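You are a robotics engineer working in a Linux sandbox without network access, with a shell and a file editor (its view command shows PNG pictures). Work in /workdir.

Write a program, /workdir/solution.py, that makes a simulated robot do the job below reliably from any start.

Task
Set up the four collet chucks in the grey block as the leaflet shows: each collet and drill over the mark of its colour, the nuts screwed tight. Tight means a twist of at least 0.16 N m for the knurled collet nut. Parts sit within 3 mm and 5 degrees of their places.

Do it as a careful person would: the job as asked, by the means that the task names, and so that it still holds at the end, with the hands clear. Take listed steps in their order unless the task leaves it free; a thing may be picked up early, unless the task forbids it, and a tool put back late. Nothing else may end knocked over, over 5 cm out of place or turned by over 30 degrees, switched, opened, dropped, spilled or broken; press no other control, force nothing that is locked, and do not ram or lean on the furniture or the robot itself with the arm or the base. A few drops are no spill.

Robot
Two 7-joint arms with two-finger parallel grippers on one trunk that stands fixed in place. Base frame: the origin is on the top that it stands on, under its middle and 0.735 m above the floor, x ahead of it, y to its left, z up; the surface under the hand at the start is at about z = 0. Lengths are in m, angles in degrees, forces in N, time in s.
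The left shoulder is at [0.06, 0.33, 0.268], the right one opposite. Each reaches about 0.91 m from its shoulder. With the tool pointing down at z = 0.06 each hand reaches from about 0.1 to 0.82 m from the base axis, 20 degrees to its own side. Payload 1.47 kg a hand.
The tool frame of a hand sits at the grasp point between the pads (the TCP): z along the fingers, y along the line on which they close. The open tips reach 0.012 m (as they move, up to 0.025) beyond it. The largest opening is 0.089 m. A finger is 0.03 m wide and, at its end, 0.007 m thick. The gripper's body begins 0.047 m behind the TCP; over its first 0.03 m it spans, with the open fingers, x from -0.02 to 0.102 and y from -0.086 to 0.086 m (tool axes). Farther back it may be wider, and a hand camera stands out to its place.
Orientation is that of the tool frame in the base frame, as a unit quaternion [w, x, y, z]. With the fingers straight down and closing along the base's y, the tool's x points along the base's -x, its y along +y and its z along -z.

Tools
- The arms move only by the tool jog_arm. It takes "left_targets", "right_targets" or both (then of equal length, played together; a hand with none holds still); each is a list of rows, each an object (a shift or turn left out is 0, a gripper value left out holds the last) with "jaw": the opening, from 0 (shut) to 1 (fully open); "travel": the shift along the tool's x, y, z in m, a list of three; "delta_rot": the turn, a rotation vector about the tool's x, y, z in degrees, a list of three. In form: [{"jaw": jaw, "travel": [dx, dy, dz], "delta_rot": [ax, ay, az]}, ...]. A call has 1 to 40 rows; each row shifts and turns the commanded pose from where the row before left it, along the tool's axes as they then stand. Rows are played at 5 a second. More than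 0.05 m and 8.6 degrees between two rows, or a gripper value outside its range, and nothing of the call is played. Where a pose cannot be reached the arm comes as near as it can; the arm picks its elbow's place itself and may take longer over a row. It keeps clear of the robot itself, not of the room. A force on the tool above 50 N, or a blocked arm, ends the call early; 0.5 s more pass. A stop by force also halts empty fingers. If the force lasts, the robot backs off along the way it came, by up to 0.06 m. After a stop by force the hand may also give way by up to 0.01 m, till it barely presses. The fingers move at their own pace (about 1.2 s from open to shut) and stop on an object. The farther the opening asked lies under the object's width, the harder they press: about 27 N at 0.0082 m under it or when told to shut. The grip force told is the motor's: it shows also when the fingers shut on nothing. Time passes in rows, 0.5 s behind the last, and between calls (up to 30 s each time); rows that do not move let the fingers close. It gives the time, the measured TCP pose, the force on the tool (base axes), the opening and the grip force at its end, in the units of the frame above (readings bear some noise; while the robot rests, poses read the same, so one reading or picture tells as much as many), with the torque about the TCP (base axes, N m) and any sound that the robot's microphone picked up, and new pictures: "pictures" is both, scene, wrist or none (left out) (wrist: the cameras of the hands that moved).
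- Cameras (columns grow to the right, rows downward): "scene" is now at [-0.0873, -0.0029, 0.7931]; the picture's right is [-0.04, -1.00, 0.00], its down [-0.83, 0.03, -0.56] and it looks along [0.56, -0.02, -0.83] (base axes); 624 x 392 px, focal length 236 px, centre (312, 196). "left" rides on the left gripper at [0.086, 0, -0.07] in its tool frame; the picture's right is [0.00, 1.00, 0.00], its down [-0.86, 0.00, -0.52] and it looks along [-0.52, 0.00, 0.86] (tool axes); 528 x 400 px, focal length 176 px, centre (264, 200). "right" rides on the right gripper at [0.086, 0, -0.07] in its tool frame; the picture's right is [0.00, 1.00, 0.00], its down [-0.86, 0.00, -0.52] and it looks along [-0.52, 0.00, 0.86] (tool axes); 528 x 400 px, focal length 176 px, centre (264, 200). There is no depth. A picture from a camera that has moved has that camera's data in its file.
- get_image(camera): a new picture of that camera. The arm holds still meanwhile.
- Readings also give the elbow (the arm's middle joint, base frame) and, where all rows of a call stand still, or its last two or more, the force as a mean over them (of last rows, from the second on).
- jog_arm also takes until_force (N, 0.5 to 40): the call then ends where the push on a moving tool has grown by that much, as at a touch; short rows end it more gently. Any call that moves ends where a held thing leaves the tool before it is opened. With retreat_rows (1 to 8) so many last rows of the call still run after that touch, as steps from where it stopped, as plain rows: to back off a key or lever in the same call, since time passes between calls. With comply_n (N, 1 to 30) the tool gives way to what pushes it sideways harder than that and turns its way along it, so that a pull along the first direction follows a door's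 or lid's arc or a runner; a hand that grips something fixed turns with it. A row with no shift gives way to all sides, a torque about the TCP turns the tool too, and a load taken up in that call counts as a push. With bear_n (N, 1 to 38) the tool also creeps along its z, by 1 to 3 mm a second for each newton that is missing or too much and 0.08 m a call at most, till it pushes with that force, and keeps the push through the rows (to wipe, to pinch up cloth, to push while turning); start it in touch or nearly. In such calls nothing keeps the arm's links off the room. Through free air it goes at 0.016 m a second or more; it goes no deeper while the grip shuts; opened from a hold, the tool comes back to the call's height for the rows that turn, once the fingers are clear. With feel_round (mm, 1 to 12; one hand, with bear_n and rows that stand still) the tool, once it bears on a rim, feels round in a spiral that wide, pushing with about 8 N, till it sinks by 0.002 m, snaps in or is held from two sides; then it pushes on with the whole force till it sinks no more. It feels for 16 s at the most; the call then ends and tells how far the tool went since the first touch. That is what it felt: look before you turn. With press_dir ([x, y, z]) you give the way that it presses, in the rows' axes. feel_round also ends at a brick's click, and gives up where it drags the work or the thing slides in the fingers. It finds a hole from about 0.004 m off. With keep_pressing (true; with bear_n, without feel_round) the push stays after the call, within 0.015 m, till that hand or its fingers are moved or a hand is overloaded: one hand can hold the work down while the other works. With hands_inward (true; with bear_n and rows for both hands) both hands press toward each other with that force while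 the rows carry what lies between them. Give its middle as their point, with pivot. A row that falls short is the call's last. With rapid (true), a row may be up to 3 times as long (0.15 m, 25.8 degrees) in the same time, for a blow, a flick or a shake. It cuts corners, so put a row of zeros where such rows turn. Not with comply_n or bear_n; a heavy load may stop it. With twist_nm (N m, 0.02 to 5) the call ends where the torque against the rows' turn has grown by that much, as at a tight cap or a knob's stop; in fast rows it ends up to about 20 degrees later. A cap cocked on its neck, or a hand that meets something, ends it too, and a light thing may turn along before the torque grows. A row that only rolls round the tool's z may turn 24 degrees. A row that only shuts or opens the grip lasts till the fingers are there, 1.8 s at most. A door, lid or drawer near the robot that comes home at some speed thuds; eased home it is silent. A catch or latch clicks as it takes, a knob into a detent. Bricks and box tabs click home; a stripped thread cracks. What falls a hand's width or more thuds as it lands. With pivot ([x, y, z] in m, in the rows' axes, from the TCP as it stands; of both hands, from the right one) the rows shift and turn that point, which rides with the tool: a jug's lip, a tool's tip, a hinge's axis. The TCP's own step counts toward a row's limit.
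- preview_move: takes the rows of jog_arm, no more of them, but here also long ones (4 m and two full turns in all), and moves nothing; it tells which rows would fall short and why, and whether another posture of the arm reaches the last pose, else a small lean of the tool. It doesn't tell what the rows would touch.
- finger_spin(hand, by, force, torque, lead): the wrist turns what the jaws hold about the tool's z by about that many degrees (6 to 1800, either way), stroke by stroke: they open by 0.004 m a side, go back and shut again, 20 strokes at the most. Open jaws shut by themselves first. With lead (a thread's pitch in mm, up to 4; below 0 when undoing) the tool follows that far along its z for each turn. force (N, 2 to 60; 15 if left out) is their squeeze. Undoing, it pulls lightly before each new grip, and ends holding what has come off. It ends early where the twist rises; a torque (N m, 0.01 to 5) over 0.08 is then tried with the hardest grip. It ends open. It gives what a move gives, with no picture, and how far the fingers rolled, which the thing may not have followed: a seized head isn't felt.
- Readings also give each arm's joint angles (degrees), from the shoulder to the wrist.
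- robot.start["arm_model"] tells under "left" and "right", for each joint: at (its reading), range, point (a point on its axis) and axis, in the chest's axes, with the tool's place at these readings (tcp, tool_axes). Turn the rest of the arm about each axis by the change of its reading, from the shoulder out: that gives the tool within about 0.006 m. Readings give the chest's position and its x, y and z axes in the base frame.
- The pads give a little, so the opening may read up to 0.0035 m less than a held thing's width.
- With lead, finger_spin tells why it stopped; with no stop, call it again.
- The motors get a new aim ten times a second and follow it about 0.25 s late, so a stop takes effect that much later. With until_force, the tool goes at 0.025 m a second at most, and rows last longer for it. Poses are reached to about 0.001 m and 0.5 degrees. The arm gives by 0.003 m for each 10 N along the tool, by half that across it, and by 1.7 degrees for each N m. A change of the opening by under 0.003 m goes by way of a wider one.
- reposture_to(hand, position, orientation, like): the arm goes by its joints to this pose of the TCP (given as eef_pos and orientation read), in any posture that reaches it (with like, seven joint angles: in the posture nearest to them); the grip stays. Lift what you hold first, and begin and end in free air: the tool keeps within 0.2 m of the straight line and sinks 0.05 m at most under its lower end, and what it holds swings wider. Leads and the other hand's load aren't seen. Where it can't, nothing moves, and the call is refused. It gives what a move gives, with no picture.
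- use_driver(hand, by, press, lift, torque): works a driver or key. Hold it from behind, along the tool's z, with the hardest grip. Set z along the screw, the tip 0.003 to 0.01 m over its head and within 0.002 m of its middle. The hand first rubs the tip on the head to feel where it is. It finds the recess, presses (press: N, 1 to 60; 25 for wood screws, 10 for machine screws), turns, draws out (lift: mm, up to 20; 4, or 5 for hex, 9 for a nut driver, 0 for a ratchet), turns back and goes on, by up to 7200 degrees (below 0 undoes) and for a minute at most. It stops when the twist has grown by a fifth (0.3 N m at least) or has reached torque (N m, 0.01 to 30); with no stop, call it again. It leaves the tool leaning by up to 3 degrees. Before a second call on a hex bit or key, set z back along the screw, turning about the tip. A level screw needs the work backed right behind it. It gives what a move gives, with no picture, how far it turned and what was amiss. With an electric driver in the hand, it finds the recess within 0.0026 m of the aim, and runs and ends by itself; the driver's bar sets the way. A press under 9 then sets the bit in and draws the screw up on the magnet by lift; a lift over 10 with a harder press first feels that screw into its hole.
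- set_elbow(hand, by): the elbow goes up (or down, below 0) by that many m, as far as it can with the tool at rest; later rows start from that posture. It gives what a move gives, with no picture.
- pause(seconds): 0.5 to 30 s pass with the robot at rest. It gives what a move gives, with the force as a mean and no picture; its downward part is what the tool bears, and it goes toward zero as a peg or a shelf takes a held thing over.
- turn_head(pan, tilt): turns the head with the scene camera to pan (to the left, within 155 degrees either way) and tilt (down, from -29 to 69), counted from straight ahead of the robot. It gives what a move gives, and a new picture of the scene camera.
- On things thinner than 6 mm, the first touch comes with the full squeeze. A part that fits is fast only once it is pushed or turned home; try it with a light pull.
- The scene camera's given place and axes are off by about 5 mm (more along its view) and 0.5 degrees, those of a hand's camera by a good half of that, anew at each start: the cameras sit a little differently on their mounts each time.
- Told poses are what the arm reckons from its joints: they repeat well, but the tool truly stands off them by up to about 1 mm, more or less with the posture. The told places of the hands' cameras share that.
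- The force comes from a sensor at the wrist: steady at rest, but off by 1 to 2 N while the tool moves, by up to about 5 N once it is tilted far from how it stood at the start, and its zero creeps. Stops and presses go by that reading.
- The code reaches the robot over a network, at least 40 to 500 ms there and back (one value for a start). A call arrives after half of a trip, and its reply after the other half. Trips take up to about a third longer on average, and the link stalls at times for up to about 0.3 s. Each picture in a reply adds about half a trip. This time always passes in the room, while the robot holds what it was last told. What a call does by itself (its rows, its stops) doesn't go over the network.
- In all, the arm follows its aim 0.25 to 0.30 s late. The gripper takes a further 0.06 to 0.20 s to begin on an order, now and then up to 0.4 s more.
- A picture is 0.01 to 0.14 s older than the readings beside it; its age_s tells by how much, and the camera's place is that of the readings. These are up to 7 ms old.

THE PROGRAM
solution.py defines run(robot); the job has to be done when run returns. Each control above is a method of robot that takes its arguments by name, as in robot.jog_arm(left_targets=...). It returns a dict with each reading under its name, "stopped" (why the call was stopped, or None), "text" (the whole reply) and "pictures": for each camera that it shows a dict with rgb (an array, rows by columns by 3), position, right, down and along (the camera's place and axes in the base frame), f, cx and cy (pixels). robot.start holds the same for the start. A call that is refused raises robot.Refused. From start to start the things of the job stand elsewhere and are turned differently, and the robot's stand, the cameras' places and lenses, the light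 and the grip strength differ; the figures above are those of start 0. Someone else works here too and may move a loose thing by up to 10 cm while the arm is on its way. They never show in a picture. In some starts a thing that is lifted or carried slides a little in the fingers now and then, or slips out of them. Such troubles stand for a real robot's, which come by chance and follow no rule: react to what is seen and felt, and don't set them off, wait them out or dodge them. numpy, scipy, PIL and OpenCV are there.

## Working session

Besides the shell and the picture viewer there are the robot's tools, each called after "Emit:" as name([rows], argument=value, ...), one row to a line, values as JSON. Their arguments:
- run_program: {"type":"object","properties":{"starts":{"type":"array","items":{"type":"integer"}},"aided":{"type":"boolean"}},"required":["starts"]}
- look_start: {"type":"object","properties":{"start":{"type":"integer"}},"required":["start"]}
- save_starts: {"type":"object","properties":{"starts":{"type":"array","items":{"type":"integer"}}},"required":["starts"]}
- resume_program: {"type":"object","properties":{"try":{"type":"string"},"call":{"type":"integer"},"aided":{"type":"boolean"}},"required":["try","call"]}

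Start 0 reads:
time_s: 0.0
left_eef_pos: [0.4522, 0.0967, 0.2693]
left_orientation: [0.0, 0.0, 1.0, 0.0]
left_contact_force: [0.0, 0.0, 0.0]
left_ft_torque: [0.0, 0.0, 0.0]
left_finger_gap: 0.0888
left_finger_force: 0.1
left_joint angles: [26.4, -3.9, 4.2, 114.5, 0.3, 69.4, -149.5]
left_elbow: [0.0872, 0.3121, 0.5639]
right_eef_pos: [0.3732, -0.2736, 0.3513]
right_orientation: [0.0, 0.0, 1.0, 0.0]
right_contact_force: [0.0, 0.0, 0.0]
right_ft_torque: [0.0, 0.0, 0.0]
right_finger_gap: 0.0888
right_finger_force: 0.0
right_joint angles: [38.7, -33.5, -20.1, 124.8, -11.0, 87.1, -157.8]
right_elbow: [-0.0229, -0.4189, 0.54]
chest position: [0.0001, -0.0001, 0.268]
chest axes: [[1.0, 0.0, 0.0], [0.0, 1.0, 0.0], [0.0, 0.0, 1.0]]
head pan, tilt: [-2.3, 56.3]
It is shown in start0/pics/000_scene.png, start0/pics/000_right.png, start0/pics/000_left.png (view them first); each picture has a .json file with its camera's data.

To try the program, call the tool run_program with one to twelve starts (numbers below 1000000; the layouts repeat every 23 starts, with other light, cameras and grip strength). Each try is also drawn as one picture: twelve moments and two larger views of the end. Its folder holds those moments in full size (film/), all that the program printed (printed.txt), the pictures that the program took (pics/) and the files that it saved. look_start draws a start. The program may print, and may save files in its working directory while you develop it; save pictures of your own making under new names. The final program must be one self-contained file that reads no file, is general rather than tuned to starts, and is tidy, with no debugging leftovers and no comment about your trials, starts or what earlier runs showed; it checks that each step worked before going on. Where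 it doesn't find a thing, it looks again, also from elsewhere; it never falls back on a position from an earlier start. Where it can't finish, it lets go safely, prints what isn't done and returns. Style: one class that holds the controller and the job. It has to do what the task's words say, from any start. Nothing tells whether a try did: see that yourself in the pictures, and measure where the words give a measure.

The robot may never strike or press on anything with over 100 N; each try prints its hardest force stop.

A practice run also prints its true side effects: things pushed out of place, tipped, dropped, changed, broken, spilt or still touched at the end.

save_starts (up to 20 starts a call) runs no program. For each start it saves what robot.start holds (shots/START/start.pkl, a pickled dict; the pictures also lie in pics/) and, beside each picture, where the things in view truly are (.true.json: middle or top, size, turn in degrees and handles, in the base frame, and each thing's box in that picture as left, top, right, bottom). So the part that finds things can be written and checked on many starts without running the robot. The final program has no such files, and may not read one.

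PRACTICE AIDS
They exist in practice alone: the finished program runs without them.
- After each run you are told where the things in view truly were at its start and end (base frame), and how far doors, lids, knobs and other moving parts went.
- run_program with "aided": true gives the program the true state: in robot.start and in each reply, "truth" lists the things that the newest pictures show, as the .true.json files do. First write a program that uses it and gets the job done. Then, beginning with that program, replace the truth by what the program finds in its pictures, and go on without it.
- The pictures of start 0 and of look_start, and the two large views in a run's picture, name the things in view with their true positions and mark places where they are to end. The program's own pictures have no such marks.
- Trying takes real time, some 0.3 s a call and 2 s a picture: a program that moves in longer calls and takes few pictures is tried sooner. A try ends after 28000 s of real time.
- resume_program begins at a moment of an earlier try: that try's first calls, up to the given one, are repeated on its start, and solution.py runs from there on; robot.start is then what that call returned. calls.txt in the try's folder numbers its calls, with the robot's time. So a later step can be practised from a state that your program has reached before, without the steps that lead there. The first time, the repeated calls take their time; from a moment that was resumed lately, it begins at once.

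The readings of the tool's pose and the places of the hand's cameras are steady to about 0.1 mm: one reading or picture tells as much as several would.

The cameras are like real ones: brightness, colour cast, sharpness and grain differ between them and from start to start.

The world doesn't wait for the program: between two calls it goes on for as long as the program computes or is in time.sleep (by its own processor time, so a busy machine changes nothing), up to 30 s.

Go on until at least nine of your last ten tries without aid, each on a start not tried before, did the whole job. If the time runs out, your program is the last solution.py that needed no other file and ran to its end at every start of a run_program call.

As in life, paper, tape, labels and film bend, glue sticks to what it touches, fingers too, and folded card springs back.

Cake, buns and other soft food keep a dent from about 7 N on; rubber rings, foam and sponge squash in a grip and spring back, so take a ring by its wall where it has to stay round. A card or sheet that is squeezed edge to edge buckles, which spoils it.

```bash
cd /workdir; ls -laR . | head -50; cat start0/pics/*.json; nproc; python -V
```

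```text
.:
total 16
drwxr-xr-x  4 agent agent 4096 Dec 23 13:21 .
drwxr-xr-x 22 root  root  4096 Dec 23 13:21 ..
drwxr-xr-x  2 agent agent 4096 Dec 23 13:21 pics
drwxr-xr-x  3 agent agent 4096 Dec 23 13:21 start0

./pics:
total 8
drwxr-xr-x 2 agent agent 4096 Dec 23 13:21 .
drwxr-xr-x 4 agent agent 4096 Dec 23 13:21 ..

./start0:
total 12
drwxr-xr-x 3 agent agent 4096 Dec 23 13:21 .
drwxr-xr-x 4 agent agent 4096 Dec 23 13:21 ..
drwxr-xr-x 2 agent agent 4096 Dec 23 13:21 pics

./start0/pics:
total 892
drwxr-xr-x 2 agent agent   4096 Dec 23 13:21 .
drwxr-xr-x 3 agent agent   4096 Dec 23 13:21 ..
-rw-r--r-- 1 agent agent    195 Jan  1  1970 000_left.json
-rw-r--r-- 1 agent agent 319882 Jan  1  1970 000_left.png
-rw-r--r-- 1 agent agent    195 Jan  1  1970 000_right.json
-rw-r--r-- 1 agent agent 264150 Jan  1  1970 000_right.png
-rw-r--r-- 1 agent agent    199 Jan  1  1970 000_scene.json
-rw-r--r-- 1 agent agent 303080 Jan  1  1970 000_scene.png
{"position": [0.3658, 0.0971, 0.3378], "right": [0.0001, 1.0, -0.0007], "down": [0.8558, 0.0003, 0.5173], "along": [0.5173, -0.0005, -0.8558], "f": 176.4, "cx": 264.0, "cy": 200.0, "age_s": 0.04}{"position": [0.2871, -0.2735, 0.4218], "right": [-0.0, 1.0, -0.0009], "down": [0.8561, 0.0005, 0.5169], "along": [0.5169, -0.0007, -0.8561], "f": 176.4, "cx": 264.0, "cy": 200.0, "age_s": 0.023}{"position": [-0.0873, -0.0029, 0.7931], "right": [-0.0397, -0.9992, 0.0], "down": [-0.8308, 0.033, -0.5555], "along": [0.5551, -0.022, -0.8315], "f": 236.2, "cx": 312.0, "cy": 196.0, "age_s": 0.041}2
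Python 3.13.15
```

View /workdir/start0/pics/000_scene.png

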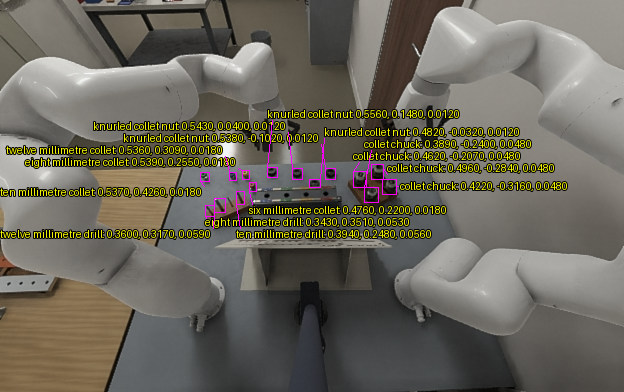

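View /workdir/start0/pics/000_right.png

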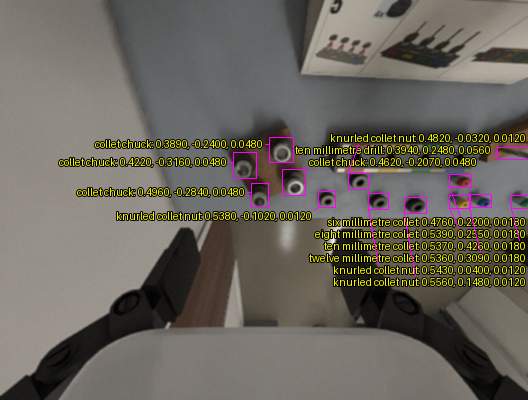

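View /workdir/start0/pics/000_left.png

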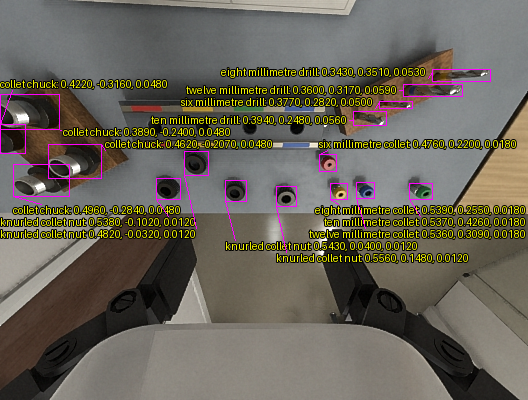

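Emit:
save_starts(starts=[0,1,2,3,4,5,6,7,8,9,10,11])

```text
shots/0: start.pkl, pics/000_scene.true.json, pics/000_right.true.json, pics/000_left.true.json
shots/1: start.pkl, pics/000_scene.true.json, pics/000_right.true.json, pics/000_left.true.json
shots/2: start.pkl, pics/000_scene.true.json, pics/000_right.true.json, pics/000_left.true.json
shots/3: start.pkl, pics/000_scene.true.json, pics/000_right.true.json, pics/000_left.true.json
shots/4: start.pkl, pics/000_scene.true.json, pics/000_right.true.json, pics/000_left.true.json
shots/5: start.pkl, pics/000_scene.true.json, pics/000_right.true.json, pics/000_left.true.json
shots/6: start.pkl, pics/000_scene.true.json, pics/000_right.true.json, pics/000_left.true.json
shots/7: start.pkl, pics/000_scene.true.json, pics/000_right.true.json, pics/000_left.true.json
shots/8: start.pkl, pics/000_scene.true.json, pics/000_right.true.json, pics/000_left.true.json
shots/9: start.pkl, pics/000_scene.true.json, pics/000_right.true.json, pics/000_left.true.json
shots/10: start.pkl, pics/000_scene.true.json, pics/000_right.true.json, pics/000_left.true.json
shots/11: start.pkl, pics/000_scene.true.json, pics/000_right.true.json, pics/000_left.true.json
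```

Emit:
look_start(start=1)

```text
time_s: 0.0
left_eef_pos: [0.3879, 0.0549, 0.2931]
left_orientation: [0.001, 0.003, 1.0, 0.0]
left_contact_force: [0.0, 0.0, 0.0]
left_ft_torque: [0.0, 0.0, 0.0]
left_finger_gap: 0.0888
left_finger_force: 0.2
left_joint angles: [34.9, -9.9, 4.7, 116.9, 0.8, 72.9, -141.0]
left_elbow: [0.0579, 0.326, 0.5661]
right_eef_pos: [0.3738, -0.2728, 0.3223]
right_orientation: [0.0, 0.0, 1.0, 0.0]
right_contact_force: [0.0, 0.0, 0.0]
right_ft_torque: [0.0, 0.0, 0.0]
right_finger_gap: 0.0888
right_finger_force: 0.1
right_joint angles: [35.2, -33.4, -18.5, 130.0, -10.2, 82.2, -159.0]
right_elbow: [-0.028, -0.413, 0.54]
chest position: [-0.0, 0.0, 0.268]
chest axes: [[1.0, 0.0, 0.0], [0.0, 1.0, 0.0], [0.0, 0.0, 1.0]]
head pan, tilt: [5.5, 54.7]
pictures: runs/002_start1/pics/000_scene.png, runs/002_start1/pics/000_right.png, runs/002_start1/pics/000_left.png
```

```bash
cd /workdir; cat shots/0/pics/000_scene.true.json | python -m json.tool --compact; echo; python -c "
import pickle
d=pickle.load(open('shots/0/start.pkl','rb'))
for k,v in d.items():
    if k=='pictures':
        for c,p in v.items(): print(c,{a:(b if a!='rgb' else b.shape) for a,b in p.items()})
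    else: print(k,v)
"; pip list 2>/dev/null
```

```text
{"time_s":0.0,"things":[{"name":"collet chuck","centre":[0.496,-0.284,0.048],"size":[0.05,0.04,0.086],"yaw":-176.0,"tilt":0,"foot_top_z":[0.005,0.091],"box":[371,164,383,179]},{"name":"six millimetre collet","centre":[0.476,0.22,0.018],"size":[0.026,0.026,0.035],"yaw":105.0,"tilt":0,"foot_top_z":[0.0,0.035],"box":[249,182,256,191]},{"name":"six millimetre drill","centre":[0.377,0.282,0.05],"size":[0.006,0.006,0.09],"yaw":116.0,"tilt":0,"foot_top_z":[0.005,0.095]},{"name":"collet chuck","centre":[0.462,-0.207,0.048],"size":[0.05,0.04,0.086],"yaw":134.0,"tilt":0,"foot_top_z":[0.005,0.091],"box":[353,171,366,187]},{"name":"eight millimetre collet","centre":[0.539,0.255,0.018],"size":[0.026,0.026,0.035],"yaw":128.0,"tilt":0,"foot_top_z":[0.0,0.035],"box":[242,170,249,179]},{"name":"eight millimetre drill","centre":[0.343,0.351,0.053],"size":[0.008,0.008,0.096],"yaw":116.0,"tilt":0,"foot_top_z":[0.005,0.101],"box":[205,205,214,216]},{"name":"collet chuck","centre":[0.422,-0.316,0.048],"size":[0.05,0.04,0.086],"yaw":-146.0,"tilt":0,"foot_top_z":[0.005,0.091],"box":[382,179,396,194]},{"name":"ten millimetre collet","centre":[0.537,0.426,0.018],"size":[0.026,0.026,0.035],"yaw":56.0,"tilt":0,"foot_top_z":[0.0,0.035],"box":[200,172,209,181]},{"name":"ten millimetre drill","centre":[0.394,0.248,0.056],"size":[0.01,0.01,0.102],"yaw":116.0,"tilt":0,"foot_top_z":[0.005,0.107],"box":[236,191,244,204]},{"name":"collet chuck","centre":[0.389,-0.24,0.048],"size":[0.05,0.04,0.086],"yaw":79.0,"tilt":0,"foot_top_z":[0.005,0.091],"box":[364,187,378,202]},{"name":"twelve millimetre collet","centre":[0.536,0.309,0.018],"size":[0.026,0.026,0.035],"yaw":114.0,"tilt":0,"foot_top_z":[0.0,0.035],"box":[229,172,236,180]},{"name":"twelve millimetre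 drill","centre":[0.36,0.317,0.059],"size":[0.012,0.012,0.108],"yaw":116.0,"tilt":0,"foot_top_z":[0.005,0.113],"box":[214,198,225,212]},{"name":"knurled collet nut","centre":[0.538,-0.102,0.012],"size":[0.042,0.042,0.023],"yaw":16.0,"tilt":0,"foot_top_z":[0.0,0.023],"box":[325,168,335,179]},{"name":"knurled collet nut","centre":[0.482,-0.032,0.012],"size":[0.042,0.042,0.023],"yaw":26.0,"tilt":0,"foot_top_z":[0.0,0.023],"box":[309,179,320,187]},{"name":"knurled collet nut","centre":[0.543,0.04,0.012],"size":[0.042,0.042,0.023],"yaw":-29.0,"tilt":0,"foot_top_z":[0.0,0.023],"box":[292,168,302,179]},{"name":"knurled collet nut","centre":[0.556,0.148,0.012],"size":[0.042,0.042,0.023],"yaw":22.0,"tilt":0,"foot_top_z":[0.0,0.023],"box":[267,167,277,177]}]}

stopped None
text time_s: 0.0
left_eef_pos: [0.4522, 0.0967, 0.2693]
left_orientation: [0.0, 0.0, 1.0, 0.0]
left_contact_force: [0.0, 0.0, 0.0]
left_ft_torque: [0.0, 0.0, 0.0]
left_finger_gap: 0.0888
left_finger_force: 0.1
left_joint angles: [26.4, -3.9, 4.2, 114.5, 0.3, 69.4, -149.5]
left_elbow: [0.0872, 0.3121, 0.5639]
right_eef_pos: [0.3732, -0.2736, 0.3513]
right_orientation: [0.0, 0.0, 1.0, 0.0]
right_contact_force: [0.0, 0.0, 0.0]
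right_ft_torque: [0.0, 0.0, 0.0]
right_finger_gap: 0.0888
right_finger_force: 0.0
right_joint angles: [38.7, -33.5, -20.1, 124.8, -11.0, 87.1, -157.8]
right_elbow: [-0.0229, -0.4189, 0.54]
chest position: [0.0001, -0.0001, 0.268]
chest axes: [[1.0, 0.0, 0.0], [0.0, 1.0, 0.0], [0.0, 0.0, 1.0]]
head pan, tilt: [-2.3, 56.3]
time_s 0.0
left_eef_pos [0.4522, 0.0967, 0.2693]
left_orientation [0.0, 0.0, 1.0, 0.0]
left_contact_force [0.0, 0.0, 0.0]
left_ft_torque [0.0, 0.0, 0.0]
left_finger_gap 0.0888
left_finger_force 0.1
left_joint angles [26.4, -3.9, 4.2, 114.5, 0.3, 69.4, -149.5]
left_elbow [0.0872, 0.3121, 0.5639]
right_eef_pos [0.3732, -0.2736, 0.3513]
right_orientation [0.0, 0.0, 1.0, 0.0]
right_contact_force [0.0, 0.0, 0.0]
right_ft_torque [0.0, 0.0, 0.0]
right_finger_gap 0.0888
right_finger_force 0.0
right_joint angles [38.7, -33.5, -20.1, 124.8, -11.0, 87.1, -157.8]
right_elbow [-0.0229, -0.4189, 0.54]
chest position [0.0001, -0.0001, 0.268]
chest axes [[1.0, 0.0, 0.0], [0.0, 1.0, 0.0], [0.0, 0.0, 1.0]]
head pan, tilt [-2.3, 56.3]
scene {'position': array([-0.0873, -0.0029,  0.7931]), 'right': array([-0.0397, -0.9992,  0.    ]), 'down': array([-0.8308,  0.033 , -0.5555]), 'along': array([ 0.5551, -0.022 , -0.8315]), 'f': 236.2, 'cx': 312.0, 'cy': 196.0, 'age_s': 0.041, 'rgb': (392, 624, 3)}
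right {'position': array([ 0.2871, -0.2735,  0.4218]), 'right': array([-0.e+00,  1.e+00, -9.e-04]), 'down': array([8.561e-01, 5.000e-04, 5.169e-01]), 'along': array([ 5.169e-01, -7.000e-04, -8.561e-01]), 'f': 176.4, 'cx': 264.0, 'cy': 200.0, 'age_s': 0.023, 'rgb': (400, 528, 3)}
left {'position': array([0.3658, 0.0971, 0.3378]), 'right': array([ 1.e-04,  1.e+00, -7.e-04]), 'down': array([8.558e-01, 3.000e-04, 5.173e-01]), 'along': array([ 5.173e-01, -5.000e-04, -8.558e-01]), 'f': 176.4, 'cx': 264.0, 'cy': 200.0, 'age_s': 0.04, 'rgb': (400, 528, 3)}
arm_model {'left': {'at': [26.43, -3.9, 4.17, 114.46, 0.32, 69.4, -149.54], 'range': [[-175.0, 175.0], [-116.0, 118.0], [-175.0, 175.0], [-3.0, 181.0], [-175.0, 175.0], [-95.0, 178.0], [-175.0, 175.0]], 'point': [[0.06, 0.33, 0.0], [0.06, 0.33, 0.0], [0.0422, 0.3389, 0.2924], [0.0873, 0.3122, 0.2959], [0.3869, 0.1354, 0.2481], [0.3869, 0.1354, 0.2481], [0.4524, 0.0968, 0.1511]], 'axis': [[0.0, 0.0, -1.0], [0.4451, 0.8955, 0.0], [0.0608, -0.0302, -0.9977], [0.5089, 0.8608, 0.0049], [-0.8068, 0.4749, 0.3515], [0.5072, 0.8618, -0.0003], [-0.0002, 0.0004, 1.0]], 'slides': [False, False, False, False, False, False, False], 'tcp': [0.4524, 0.0967, 0.0013], 'tool_axes': [[-1.0, 0.0003, -0.0002], [0.0003, 1.0, -0.0005], [0.0002, -0.0004, -1.0]]}, 'right': {'at': [38.66, -33.48, -20.13, 124.78, -10.98, 87.15, -157.77], 'range': [[-175.0, 175.0], [-116.0, 118.0], [-175.0, 175.0], [-3.0, 181.0], [-175.0, 175.0], [-95.0, 178.0], [-175.0, 175.0]], 'point': [[0.06, -0.33, 0.0], [0.06, -0.33, 0.0], [-0.0662, -0.431, 0.2444], [-0.0228, -0.4194, 0.2716], [0.303, -0.3022, 0.3304], [0.303, -0.3022, 0.3304], [0.3733, -0.2735, 0.2333]], 'axis': [[0.0, 0.0, 1.0], [-0.6247, 0.7809, 0.0], [-0.4308, -0.3446, 0.8341], [-0.3624, 0.9125, 0.1898], [0.9246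, 0.3777, -0.0503], [-0.3782, 0.9257, -0.0005], [-0.0003, -0.0007, -1.0]], 'slides': [False, False, False, False, False, False, False], 'tcp': [0.3732, -0.2736, 0.0835], 'tool_axes': [[-1.0, 0.0002, 0.0003], [0.0002, 1.0, -0.0007], [-0.0003, -0.0007, -1.0]]}}
```

Emit:
save_starts(starts=[12,13,14,15,16,17,18,19,20,21,22])

```text
shots/12: start.pkl, pics/000_scene.true.json, pics/000_right.true.json, pics/000_left.true.json
shots/13: start.pkl, pics/000_scene.true.json, pics/000_right.true.json, pics/000_left.true.json
shots/14: start.pkl, pics/000_scene.true.json, pics/000_right.true.json, pics/000_left.true.json
shots/15: start.pkl, pics/000_scene.true.json, pics/000_right.true.json, pics/000_left.true.json
shots/16: start.pkl, pics/000_scene.true.json, pics/000_right.true.json, pics/000_left.true.json
shots/17: start.pkl, pics/000_scene.true.json, pics/000_right.true.json, pics/000_left.true.json
shots/18: start.pkl, pics/000_scene.true.json, pics/000_right.true.json, pics/000_left.true.json
shots/19: start.pkl, pics/000_scene.true.json, pics/000_right.true.json, pics/000_left.true.json
shots/20: start.pkl, pics/000_scene.true.json, pics/000_right.true.json, pics/000_left.true.json
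shots/21: start.pkl, pics/000_scene.true.json, pics/000_right.true.json, pics/000_left.true.json
shots/22: start.pkl, pics/000_scene.true.json, pics/000_right.true.json, pics/000_left.true.json
```

View /workdir/runs/002_start1/pics/000_scene.png

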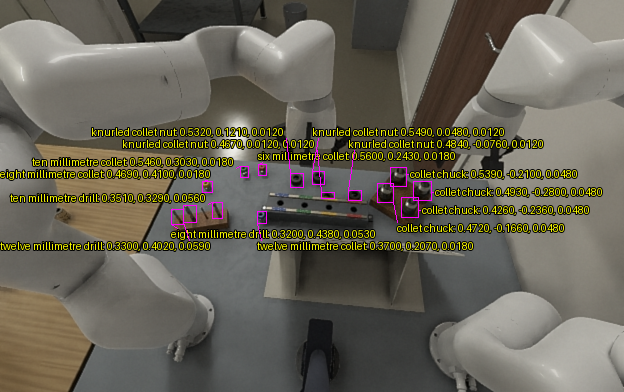

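View /workdir/runs/002_start1/pics/000_left.png

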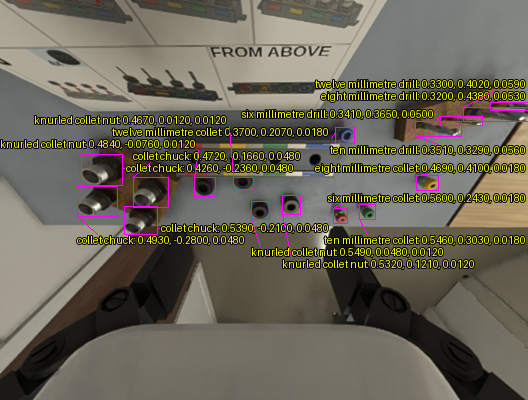

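```bash
cd /workdir; cat > lay.py <<'E'
import json,glob,pickle
for s in range(23):
    T={}
    for f in glob.glob(f'shots/{s}/pics/*.true.json'):
        for t in json.load(open(f))['things']:
            T[(t['name'],tuple(t['centre']))]=t
    d=pickle.load(open(f'shots/{s}/start.pkl','rb'))
    print('---',s,d['left_eef_pos'],d['right_eef_pos'],d['head pan, tilt'],d['chest position'],len(T))
    for key in ['chuck','nut','e collet','drill']:
        print('  ',key,[(k[0].split()[0] if key in('e collet','drill') else '',*k[1],T[k]['yaw']) for k in sorted(T) if k[0].endswith(key)])
    print('  other',[ (k,T[k]) for k in T if not any(k[0].endswith(x) for x in ['chuck','nut','e collet','drill'])])
E
python lay.py
python - <<'E'
from PIL import Image
W=Image.new('RGB',(624*3,392*4))
for i in range(12):
    W.paste(Image.open(f'/workdir/shots/{i}/pics/000_scene.png'),((i%3)*624,(i//3)*392))
W.save('/workdir/pics/sc.png')
E
```

```text
--- 0 [0.4522, 0.0967, 0.2693] [0.3732, -0.2736, 0.3513] [-2.3, 56.3] [0.0001, -0.0001, 0.268] 16
   chuck [('', 0.389, -0.24, 0.048, 79.0), ('', 0.422, -0.316, 0.048, -146.0), ('', 0.462, -0.207, 0.048, 134.0), ('', 0.496, -0.284, 0.048, -176.0)]
   nut [('', 0.482, -0.032, 0.012, 26.0), ('', 0.538, -0.102, 0.012, 16.0), ('', 0.543, 0.04, 0.012, -29.0), ('', 0.556, 0.148, 0.012, 22.0)]
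   e collet [('eight', 0.539, 0.255, 0.018, 128.0), ('six', 0.476, 0.22, 0.018, 105.0), ('ten', 0.537, 0.426, 0.018, 56.0), ('twelve', 0.536, 0.309, 0.018, 114.0)]
   drill [('eight', 0.343, 0.351, 0.053, 116.0), ('six', 0.377, 0.282, 0.05, 116.0), ('ten', 0.394, 0.248, 0.056, 116.0), ('twelve', 0.36, 0.317, 0.059, 116.0)]
  other []
--- 1 [0.3879, 0.0549, 0.2931] [0.3738, -0.2728, 0.3223] [5.5, 54.7] [-0.0, 0.0, 0.268] 16
   chuck [('', 0.426, -0.236, 0.048, 157.0), ('', 0.472, -0.166, 0.048, 22.0), ('', 0.493, -0.28, 0.048, 127.0), ('', 0.539, -0.21, 0.048, 77.0)]
   nut [('', 0.467, 0.012, 0.012, 23.0), ('', 0.484, -0.076, 0.012, 13.0), ('', 0.532, 0.121, 0.012, 34.0), ('', 0.549, 0.048, 0.012, -16.0)]
   e collet [('eight', 0.469, 0.41, 0.018, 91.0), ('six', 0.56, 0.243, 0.018, 80.0), ('ten', 0.546, 0.303, 0.018, 107.0), ('twelve', 0.37, 0.207, 0.018, 71.0)]
   drill [('eight', 0.32, 0.438, 0.053, 106.0), ('six', 0.341, 0.365, 0.05, 106.0), ('ten', 0.351, 0.329, 0.056, 106.0), ('twelve', 0.33, 0.402, 0.059, 106.0)]
  other []
--- 2 [0.3873, 0.0576, 0.3129] [0.2922, -0.2599, 0.2677] [6.9, 56.0] [0.0001, -0.0001, 0.2679] 16
   chuck [('', 0.368, -0.306, 0.048, -175.0), ('', 0.375, -0.223, 0.048, 50.0), ('', 0.448, -0.313, 0.048, 155.0), ('', 0.455, -0.229, 0.048, 105.0)]
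   nut [('', 0.488, 0.082, 0.012, 3.0), ('', 0.518, -0.071, 0.012, 6.0), ('', 0.527, -0.007, 0.012, 10.0), ('', 0.537, 0.184, 0.012, -28.0)]
   e collet [('eight', 0.489, 0.34, 0.018, 74.0), ('six', 0.461, 0.225, 0.018, 120.0), ('ten', 0.554, 0.374, 0.018, 71.0), ('twelve', 0.526, 0.29, 0.018, 81.0)]
   drill [('eight', 0.284, 0.415, 0.053, 101.0), ('six', 0.299, 0.341, 0.05, 101.0), ('ten', 0.306, 0.304, 0.056, 101.0), ('twelve', 0.291, 0.378, 0.059, 101.0)]
  other []
--- 3 [0.3873, 0.0614, 0.282] [0.4041, -0.2893, 0.2826] [4.0, 54.7] [0.0001, 0.0001, 0.2681] 16
   chuck [('', 0.428, -0.26, 0.048, 180.0), ('', 0.443, -0.178, 0.048, 45.0), ('', 0.507, -0.275, 0.048, 150.0), ('', 0.522, -0.192, 0.048, 100.0)]
   nut [('', 0.471, 0.158, 0.012, 5.0), ('', 0.541, -0.005, 0.012, 8.0), ('', 0.549, -0.096, 0.012, -32.0), ('', 0.555, 0.106, 0.012, -39.0)]
   e collet [('eight', 0.51, 0.325, 0.018, 86.0), ('six', 0.563, 0.285, 0.018, 82.0), ('ten', 0.468, 0.342, 0.018, 92.0), ('twelve', 0.44, 0.27, 0.018, 63.0)]
   drill [('eight', 0.364, 0.44, 0.053, 97.0), ('six', 0.373, 0.365, 0.05, 97.0), ('ten', 0.378, 0.327, 0.056, 97.0), ('twelve', 0.368, 0.403, 0.059, 97.0)]
  other []
--- 4 [0.457, 0.0728, 0.2591] [0.4187, -0.3318, 0.257] [6.8, 54.2] [0.0001, -0.0001, 0.2679] 16
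   chuck [('', 0.41, -0.285, 0.048, -170.0), ('', 0.41, -0.201, 0.048, 55.0), ('', 0.49, -0.284, 0.048, 160.0), ('', 0.49, -0.2, 0.048, 110.0)]
   nut [('', 0.466, 0.216, 0.012, -15.0), ('', 0.489, -0.101, 0.012, -19.0), ('', 0.511, -0.019, 0.012, 26.0), ('', 0.524, 0.057, 0.012, 0.0)]
   e collet [('eight', 0.459, 0.354, 0.018, 97.0), ('six', 0.563, 0.228, 0.018, 80.0), ('ten', 0.531, 0.392, 0.018, 114.0), ('twelve', 0.393, 0.227, 0.018, 106.0)]
   drill [('eight', 0.336, 0.409, 0.053, 112.0), ('six', 0.364, 0.339, 0.05, 112.0), ('ten', 0.379, 0.303, 0.056, 112.0), ('twelve', 0.35, 0.374, 0.059, 112.0)]
  other []
--- 5 [0.4533, 0.0935, 0.2777] [0.3339, -0.2046, 0.3476] [3.3, 55.5] [-0.0001, -0.0001, 0.2681] 16
   chuck [('', 0.394, -0.203, 0.048, 78.0), ('', 0.427, -0.28, 0.048, -147.0), ('', 0.468, -0.172, 0.048, 133.0), ('', 0.5, -0.249, 0.048, -177.0)]
   nut [('', 0.478, 0.207, 0.012, -12.0), ('', 0.487, -0.057, 0.012, 9.0), ('', 0.546, 0.008, 0.012, 13.0), ('', 0.553, -0.093, 0.012, -4.0)]
   e collet [('eight', 0.472, 0.377, 0.018, 70.0), ('six', 0.557, 0.207, 0.018, 110.0), ('ten', 0.522, 0.383, 0.018, 89.0), ('twelve', 0.381, 0.218, 0.018, 76.0)]
   drill [('eight', 0.382, 0.441, 0.053, 61.0), ('six', 0.345, 0.374, 0.05, 61.0), ('ten', 0.327, 0.341, 0.056, 61.0), ('twelve', 0.363, 0.407, 0.059, 61.0)]
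  other []
--- 6 [0.5139, -0.0042, 0.2818] [0.4238, -0.36, 0.3356] [4.7, 56.1] [0.0002, 0.0001, 0.2679] 16
   chuck [('', 0.334, -0.316, 0.048, 158.0), ('', 0.378, -0.245, 0.048, 23.0), ('', 0.402, -0.358, 0.048, 128.0), ('', 0.446, -0.287, 0.048, 78.0)]
   nut [('', 0.427, 0.243, 0.012, -8.0), ('', 0.505, -0.033, 0.012, 14.0), ('', 0.526, -0.114, 0.012, 18.0), ('', 0.549, 0.092, 0.012, 10.0)]
   e collet [('eight', 0.488, 0.389, 0.018, 107.0), ('six', 0.569, 0.262, 0.018, 114.0), ('ten', 0.419, 0.44, 0.018, 119.0), ('twelve', 0.468, 0.336, 0.018, 108.0)]
   drill [('eight', 0.297, 0.427, 0.053, 78.0), ('ten', 0.274, 0.315, 0.056, 78.0), ('twelve', 0.29, 0.389, 0.059, 78.0)]
  other [(('chuck board', (0.39, -0.301, 0.017)), {'name': 'chuck board', 'centre': [0.39, -0.301, 0.017], 'size': [0.144, 0.14, 0.034], 'yaw': 58.0, 'tilt': 0, 'foot_top_z': [0.0, 0.034], 'box': [0, 0, 134, 132]})]
--- 7 [0.4628, -0.0088, 0.3299] [0.5497, -0.3301, 0.3302] [-5.1, 56.2] [-0.0001, 0.0, 0.268] 16
   chuck [('', 0.319, -0.381, 0.048, 89.0), ('', 0.366, -0.451, 0.048, -136.0), ('', 0.386, -0.337, 0.048, 144.0), ('', 0.433, -0.406, 0.048, -166.0)]
   nut [('', 0.467, -0.085, 0.012, 22.0), ('', 0.502, 0.002, 0.012, 28.0), ('', 0.531, -0.201, 0.012, 28.0), ('', 0.552, -0.108, 0.012, 19.0)]
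   e collet [('eight', 0.499, 0.149, 0.018, 101.0), ('six', 0.541, 0.094, 0.018, 95.0), ('ten', 0.507, 0.221, 0.018, 66.0), ('twelve', 0.434, 0.232, 0.018, 77.0)]
   drill [('eight', 0.373, 0.263, 0.053, 89.0), ('six', 0.371, 0.187, 0.05, 89.0), ('ten', 0.37, 0.149, 0.056, 89.0), ('twelve', 0.372, 0.225, 0.059, 89.0)]
  other []
--- 8 [0.5398, 0.0374, 0.2904] [0.3641, -0.2865, 0.3369] [2.5, 58.5] [-0.0001, 0.0, 0.268] 15
   chuck [('', 0.451, -0.196, 0.048, 63.0), ('', 0.463, -0.279, 0.048, -162.0), ('', 0.53, -0.184, 0.048, 118.0), ('', 0.542, -0.267, 0.048, 168.0)]
   nut [('', 0.471, 0.007, 0.012, -26.0), ('', 0.542, -0.092, 0.012, -14.0), ('', 0.544, 0.037, 0.012, -28.0), ('', 0.557, 0.116, 0.012, -10.0)]
   e collet [('eight', 0.419, 0.363, 0.018, 52.0), ('six', 0.549, 0.306, 0.018, 67.0), ('ten', 0.441, 0.413, 0.018, 108.0), ('twelve', 0.431, 0.294, 0.018, 64.0)]
   drill [('ten', 0.24, 0.306, 0.056, 71.0)]
  other [(('chuck board', (0.497, -0.232, 0.017)), {'name': 'chuck board', 'centre': [0.497, -0.232, 0.017], 'size': [0.144, 0.14, 0.034], 'yaw': 98.0, 'tilt': 0, 'foot_top_z': [0.0, 0.034], 'box': [41, 62, 172, 165]}), (('leaflet', (0.212, -0.036, 0.133)), {'name': 'leaflet', 'centre': [0.212, -0.036, 0.133], 'size': [0.42, 0.193, 0.265], 'yaw': 87.0, 'tilt': 0, 'foot_top_z': [0.0, 0.265]})]
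--- 9 [0.388, -0.0522, 0.3125] [0.5498, -0.3301, 0.3124] [-4.3, 54.6] [-0.0, 0.0001, 0.2679] 16
   chuck [('', 0.339, -0.339, 0.048, 86.0), ('', 0.382, -0.411, 0.048, -139.0), ('', 0.408, -0.298, 0.048, 141.0), ('', 0.45, -0.371, 0.048, -169.0)]
   nut [('', 0.467, -0.157, 0.012, -11.0), ('', 0.512, 0.012, 0.012, -8.0), ('', 0.532, -0.076, 0.012, -28.0), ('', 0.536, -0.172, 0.012, -20.0)]
   e collet [('eight', 0.432, 0.324, 0.018, 100.0), ('six', 0.566, 0.156, 0.018, 66.0), ('ten', 0.498, 0.334, 0.018, 110.0), ('twelve', 0.512, 0.11, 0.018, 54.0)]
   drill [('eight', 0.365, 0.27, 0.053, 84.0), ('six', 0.357, 0.194, 0.05, 84.0), ('ten', 0.353, 0.157, 0.056, 84.0), ('twelve', 0.361, 0.232, 0.059, 84.0)]
  other []
--- 10 [0.4578, 0.0672, 0.236] [0.4348, -0.4047, 0.27] [4.8, 55.7] [-0.0001, -0.0001, 0.2679] 16
   chuck [('', 0.365, -0.28, 0.048, 80.0), ('', 0.4, -0.356, 0.048, -145.0), ('', 0.437, -0.246, 0.048, 135.0), ('', 0.473, -0.323, 0.048, -175.0)]
   nut [('', 0.468, 0.032, 0.012, 9.0), ('', 0.483, 0.151, 0.012, 5.0), ('', 0.538, 0.083, 0.012, -23.0), ('', 0.547, 0.016, 0.012, 13.0)]
   e collet [('eight', 0.49, 0.365, 0.018, 68.0), ('six', 0.523, 0.217, 0.018, 98.0), ('ten', 0.434, 0.411, 0.018, 83.0), ('twelve', 0.525, 0.264, 0.018, 113.0)]
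   drill [('eight', 0.331, 0.376, 0.053, 86.0), ('six', 0.325, 0.3, 0.05, 86.0), ('ten', 0.322, 0.262, 0.056, 86.0), ('twelve', 0.328, 0.338, 0.059, 86.0)]
  other []
--- 11 [0.3804, 0.0937, 0.3473] [0.4865, -0.4107, 0.2986] [-0.2, 54.6] [-0.0002, 0.0, 0.268] 16
   chuck [('', 0.417, -0.192, 0.048, 67.0), ('', 0.434, -0.274, 0.048, -158.0), ('', 0.495, -0.176, 0.048, 122.0), ('', 0.512, -0.258, 0.048, 172.0)]
   nut [('', 0.48, -0.09, 0.012, -16.0), ('', 0.487, -0.014, 0.012, -23.0), ('', 0.502, 0.078, 0.012, -4.0), ('', 0.511, 0.141, 0.012, -6.0)]
   e collet [('eight', 0.443, 0.396, 0.018, 99.0), ('six', 0.529, 0.234, 0.018, 93.0), ('ten', 0.538, 0.314, 0.018, 54.0), ('twelve', 0.577, 0.165, 0.018, 82.0)]
   drill [('eight', 0.366, 0.373, 0.053, 97.0), ('six', 0.375, 0.298, 0.05, 97.0), ('ten', 0.38, 0.26, 0.056, 97.0), ('twelve', 0.371, 0.335, 0.059, 97.0)]
  other []
--- 12 [0.5318, 0.0208, 0.3082] [0.3491, -0.3039, 0.351] [14.9, 50.8] [0.0001, -0.0, 0.2681] 16
   chuck [('', 0.375, -0.265, 0.048, 56.0), ('', 0.376, -0.349, 0.048, -169.0), ('', 0.455, -0.264, 0.048, 111.0), ('', 0.456, -0.348, 0.048, 161.0)]
   nut [('', 0.47, -0.114, 0.012, 10.0), ('', 0.508, 0.03, 0.012, 23.0), ('', 0.524, 0.177, 0.012, 34.0), ('', 0.55, -0.054, 0.012, -6.0)]
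   e collet [('eight', 0.527, 0.316, 0.018, 60.0), ('six', 0.428, 0.252, 0.018, 96.0), ('ten', 0.472, 0.344, 0.018, 104.0), ('twelve', 0.427, 0.311, 0.018, 99.0)]
   drill [('eight', 0.326, 0.419, 0.053, 84.0), ('ten', 0.314, 0.306, 0.056, 84.0), ('twelve', 0.322, 0.381, 0.059, 84.0)]
  other [(('chuck board', (0.416, -0.306, 0.017)), {'name': 'chuck board', 'centre': [0.416, -0.306, 0.017], 'size': [0.144, 0.14, 0.034], 'yaw': 91.0, 'tilt': 0, 'foot_top_z': [0.0, 0.034], 'box': [0, 8, 131, 121]})]
--- 13 [0.3893, 0.0413, 0.3349] [0.4136, -0.3293, 0.2822] [2.4, 56.0] [0.0, 0.0002, 0.2678] 16
   chuck [('', 0.38, -0.324, 0.048, 167.0), ('', 0.413, -0.247, 0.048, 32.0), ('', 0.453, -0.356, 0.048, 137.0), ('', 0.486, -0.279, 0.048, 87.0)]
   nut [('', 0.471, 0.036, 0.012, -7.0), ('', 0.505, -0.064, 0.012, -16.0), ('', 0.53, 0.214, 0.012, -23.0), ('', 0.54, 0.006, 0.012, -34.0)]
   e collet [('eight', 0.503, 0.276, 0.018, 115.0), ('six', 0.502, 0.326, 0.018, 60.0), ('ten', 0.448, 0.438, 0.018, 118.0), ('twelve', 0.442, 0.272, 0.018, 77.0)]
   drill [('eight', 0.379, 0.365, 0.053, 86.0), ('six', 0.373, 0.29, 0.05, 86.0), ('ten', 0.371, 0.252, 0.056, 86.0), ('twelve', 0.376, 0.328, 0.059, 86.0)]
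  other []
--- 14 [0.3179, 0.0392, 0.3657] [0.4847, -0.4399, 0.266] [6.5, 54.6] [-0.0, -0.0001, 0.2682] 16
   chuck [('', 0.447, -0.247, 0.048, 75.0), ('', 0.476, -0.326, 0.048, -150.0), ('', 0.523, -0.22, 0.048, 130.0), ('', 0.551, -0.299, 0.048, 180.0)]
   nut [('', 0.484, 0.151, 0.012, -2.0), ('', 0.51, 0.079, 0.012, 11.0), ('', 0.531, -0.09, 0.012, 15.0), ('', 0.532, 0.004, 0.012, -19.0)]
   e collet [('eight', 0.441, 0.392, 0.018, 89.0), ('six', 0.515, 0.213, 0.018, 126.0), ('ten', 0.554, 0.322, 0.018, 125.0), ('twelve', 0.452, 0.28, 0.018, 92.0)]
   drill [('eight', 0.334, 0.402, 0.053, 104.0), ('six', 0.352, 0.329, 0.05, 104.0), ('ten', 0.362, 0.292, 0.056, 104.0), ('twelve', 0.343, 0.365, 0.059, 104.0)]
  other []
--- 15 [0.4558, -0.0766, 0.2821] [0.386, -0.4063, 0.3508] [-5.5, 56.4] [-0.0001, -0.0001, 0.2681] 16
   chuck [('', 0.334, -0.383, 0.048, 169.0), ('', 0.365, -0.304, 0.048, 34.0), ('', 0.409, -0.411, 0.048, 139.0), ('', 0.439, -0.333, 0.048, 89.0)]
   nut [('', 0.48, 0.132, 0.012, -10.0), ('', 0.504, -0.167, 0.012, -23.0), ('', 0.534, -0.088, 0.012, 25.0), ('', 0.547, -0.021, 0.012, -3.0)]
   e collet [('eight', 0.423, 0.324, 0.018, 102.0), ('six', 0.562, 0.12, 0.018, 80.0), ('ten', 0.55, 0.289, 0.018, 94.0), ('twelve', 0.539, 0.204, 0.018, 103.0)]
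   drill [('eight', 0.366, 0.255, 0.053, 82.0), ('six', 0.356, 0.18, 0.05, 82.0), ('ten', 0.35, 0.142, 0.056, 82.0), ('twelve', 0.361, 0.217, 0.059, 82.0)]
  other []
--- 16 [0.3183, 0.0382, 0.3663] [0.405, -0.32, 0.3206] [0.5, 55.6] [0.0001, 0.0001, 0.2679] 16
   chuck [('', 0.428, -0.25, 0.048, 171.0), ('', 0.456, -0.171, 0.048, 36.0), ('', 0.504, -0.277, 0.048, 141.0), ('', 0.532, -0.197, 0.048, 91.0)]
   nut [('', 0.479, -0.059, 0.012, -20.0), ('', 0.521, 0.061, 0.012, -6.0), ('', 0.53, 0.153, 0.012, -30.0), ('', 0.57, -0.077, 0.012, 2.0)]
   e collet [('eight', 0.446, 0.343, 0.018, 115.0), ('six', 0.572, 0.28, 0.018, 70.0), ('ten', 0.506, 0.422, 0.018, 88.0), ('twelve', 0.455, 0.222, 0.018, 88.0)]
   drill [('eight', 0.381, 0.398, 0.053, 62.0), ('six', 0.345, 0.331, 0.05, 62.0), ('ten', 0.327, 0.297, 0.056, 62.0), ('twelve', 0.363, 0.364, 0.059, 62.0)]
  other []
--- 17 [0.3851, 0.0703, 0.3045] [0.3005, -0.2514, 0.266] [-2.0, 55.3] [0.0001, -0.0001, 0.268] 16
   chuck [('', 0.376, -0.264, 0.048, 82.0), ('', 0.415, -0.339, 0.048, -143.0), ('', 0.447, -0.228, 0.048, 137.0), ('', 0.486, -0.302, 0.048, -173.0)]
   nut [('', 0.469, 0.108, 0.012, 3.0), ('', 0.528, -0.035, 0.012, 25.0), ('', 0.535, -0.112, 0.012, 9.0), ('', 0.547, 0.167, 0.012, 14.0)]
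   e collet [('eight', 0.559, 0.277, 0.018, 71.0), ('six', 0.467, 0.169, 0.018, 76.0), ('ten', 0.509, 0.373, 0.018, 130.0), ('twelve', 0.482, 0.232, 0.018, 93.0)]
   drill [('eight', 0.373, 0.349, 0.053, 68.0), ('six', 0.345, 0.278, 0.05, 68.0), ('ten', 0.331, 0.243, 0.056, 68.0), ('twelve', 0.359, 0.314, 0.059, 68.0)]
  other []
--- 18 [0.4621, 0.0181, 0.3014] [0.2857, -0.268, 0.2786] [-0.6, 55.8] [-0.0001, 0.0002, 0.2678] 16
   chuck [('', 0.378, -0.243, 0.048, 81.0), ('', 0.414, -0.319, 0.048, -144.0), ('', 0.45, -0.208, 0.048, 136.0), ('', 0.487, -0.284, 0.048, -174.0)]
   nut [('', 0.474, -0.049, 0.012, 38.0), ('', 0.496, 0.144, 0.012, 15.0), ('', 0.514, 0.027, 0.012, 19.0), ('', 0.555, -0.089, 0.012, -27.0)]
   e collet [('eight', 0.489, 0.416, 0.018, 102.0), ('six', 0.563, 0.202, 0.018, 65.0), ('ten', 0.442, 0.428, 0.018, 77.0), ('twelve', 0.437, 0.252, 0.018, 92.0)]
   drill [('eight', 0.319, 0.393, 0.053, 95.0), ('six', 0.325, 0.317, 0.05, 95.0), ('ten', 0.328, 0.279, 0.056, 95.0), ('twelve', 0.322, 0.355, 0.059, 95.0)]
  other []
--- 19 [0.5213, 0.0849, 0.3511] [0.4787, -0.3857, 0.2932] [-2.8, 55.5] [-0.0, -0.0002, 0.2681] 16
   chuck [('', 0.438, -0.192, 0.048, 59.0), ('', 0.444, -0.275, 0.048, -166.0), ('', 0.518, -0.186, 0.048, 114.0), ('', 0.524, -0.27, 0.048, 164.0)]
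   nut [('', 0.482, 0.207, 0.012, 29.0), ('', 0.49, -0.083, 0.012, -11.0), ('', 0.491, 0.019, 0.012, -1.0), ('', 0.5, 0.09, 0.012, -4.0)]
   e collet [('eight', 0.429, 0.413, 0.018, 91.0), ('six', 0.548, 0.27, 0.018, 82.0), ('ten', 0.57, 0.332, 0.018, 86.0), ('twelve', 0.442, 0.341, 0.018, 104.0)]
   drill [('eight', 0.361, 0.375, 0.053, 79.0), ('six', 0.347, 0.3, 0.05, 79.0), ('ten', 0.34, 0.263, 0.056, 79.0), ('twelve', 0.354, 0.337, 0.059, 79.0)]
  other []
--- 20 [0.4616, 0.0329, 0.281] [0.3398, -0.3146, 0.3618] [6.8, 54.9] [0.0001, 0.0001, 0.268] 16
   chuck [('', 0.388, -0.317, 0.048, 170.0), ('', 0.417, -0.239, 0.048, 35.0), ('', 0.463, -0.345, 0.048, 140.0), ('', 0.492, -0.266, 0.048, 90.0)]
   nut [('', 0.47, 0.211, 0.012, 8.0), ('', 0.519, -0.125, 0.012, -7.0), ('', 0.542, -0.034, 0.012, -18.0), ('', 0.542, 0.044, 0.012, 8.0)]
   e collet [('eight', 0.394, 0.289, 0.018, 73.0), ('six', 0.57, 0.313, 0.018, 73.0), ('ten', 0.462, 0.432, 0.018, 107.0), ('twelve', 0.533, 0.182, 0.018, 123.0)]
   drill [('eight', 0.289, 0.412, 0.053, 98.0), ('six', 0.299, 0.337, 0.05, 98.0), ('ten', 0.304, 0.299, 0.056, 98.0), ('twelve', 0.294, 0.374, 0.059, 98.0)]
  other []
--- 21 [0.4622, -0.023, 0.3005] [0.3371, -0.3178, 0.3607] [10.0, 57.3] [0.0001, -0.0, 0.2681] 16
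   chuck [('', 0.419, -0.365, 0.048, 177.0), ('', 0.438, -0.283, 0.048, 42.0), ('', 0.497, -0.383, 0.048, 147.0), ('', 0.516, -0.301, 0.048, 97.0)]
   nut [('', 0.494, -0.108, 0.012, 0.0), ('', 0.508, -0.179, 0.012, 3.0), ('', 0.524, 0.056, 0.012, 28.0), ('', 0.556, -0.016, 0.012, -1.0)]
   e collet [('eight', 0.383, 0.306, 0.018, 93.0), ('six', 0.519, 0.137, 0.018, 111.0), ('ten', 0.443, 0.263, 0.018, 92.0), ('twelve', 0.503, 0.205, 0.018, 73.0)]
   drill [('eight', 0.366, 0.209, 0.053, 76.0), ('six', 0.348, 0.135, 0.05, 76.0), ('ten', 0.338, 0.098, 0.056, 76.0), ('twelve', 0.357, 0.172, 0.059, 76.0)]
  other []
--- 22 [0.3891, 0.0433, 0.2792] [0.3576, -0.3965, 0.3305] [-0.2, 56.8] [-0.0, 0.0001, 0.2681] 16
   chuck [('', 0.333, -0.265, 0.048, 66.0), ('', 0.348, -0.347, 0.048, -159.0), ('', 0.411, -0.25, 0.048, 121.0), ('', 0.427, -0.332, 0.048, 171.0)]
   nut [('', 0.494, 0.218, 0.012, -15.0), ('', 0.498, -0.021, 0.012, -23.0), ('', 0.523, 0.075, 0.012, 0.0), ('', 0.524, -0.103, 0.012, -37.0)]
   e collet [('eight', 0.412, 0.413, 0.018, 83.0), ('six', 0.566, 0.3, 0.018, 89.0), ('ten', 0.479, 0.417, 0.018, 123.0), ('twelve', 0.44, 0.287, 0.018, 111.0)]
   drill [('eight', 0.297, 0.412, 0.053, 114.0), ('six', 0.328, 0.343, 0.05, 114.0), ('ten', 0.343, 0.308, 0.056, 114.0), ('twelve', 0.312, 0.377, 0.059, 114.0)]
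  other []
```

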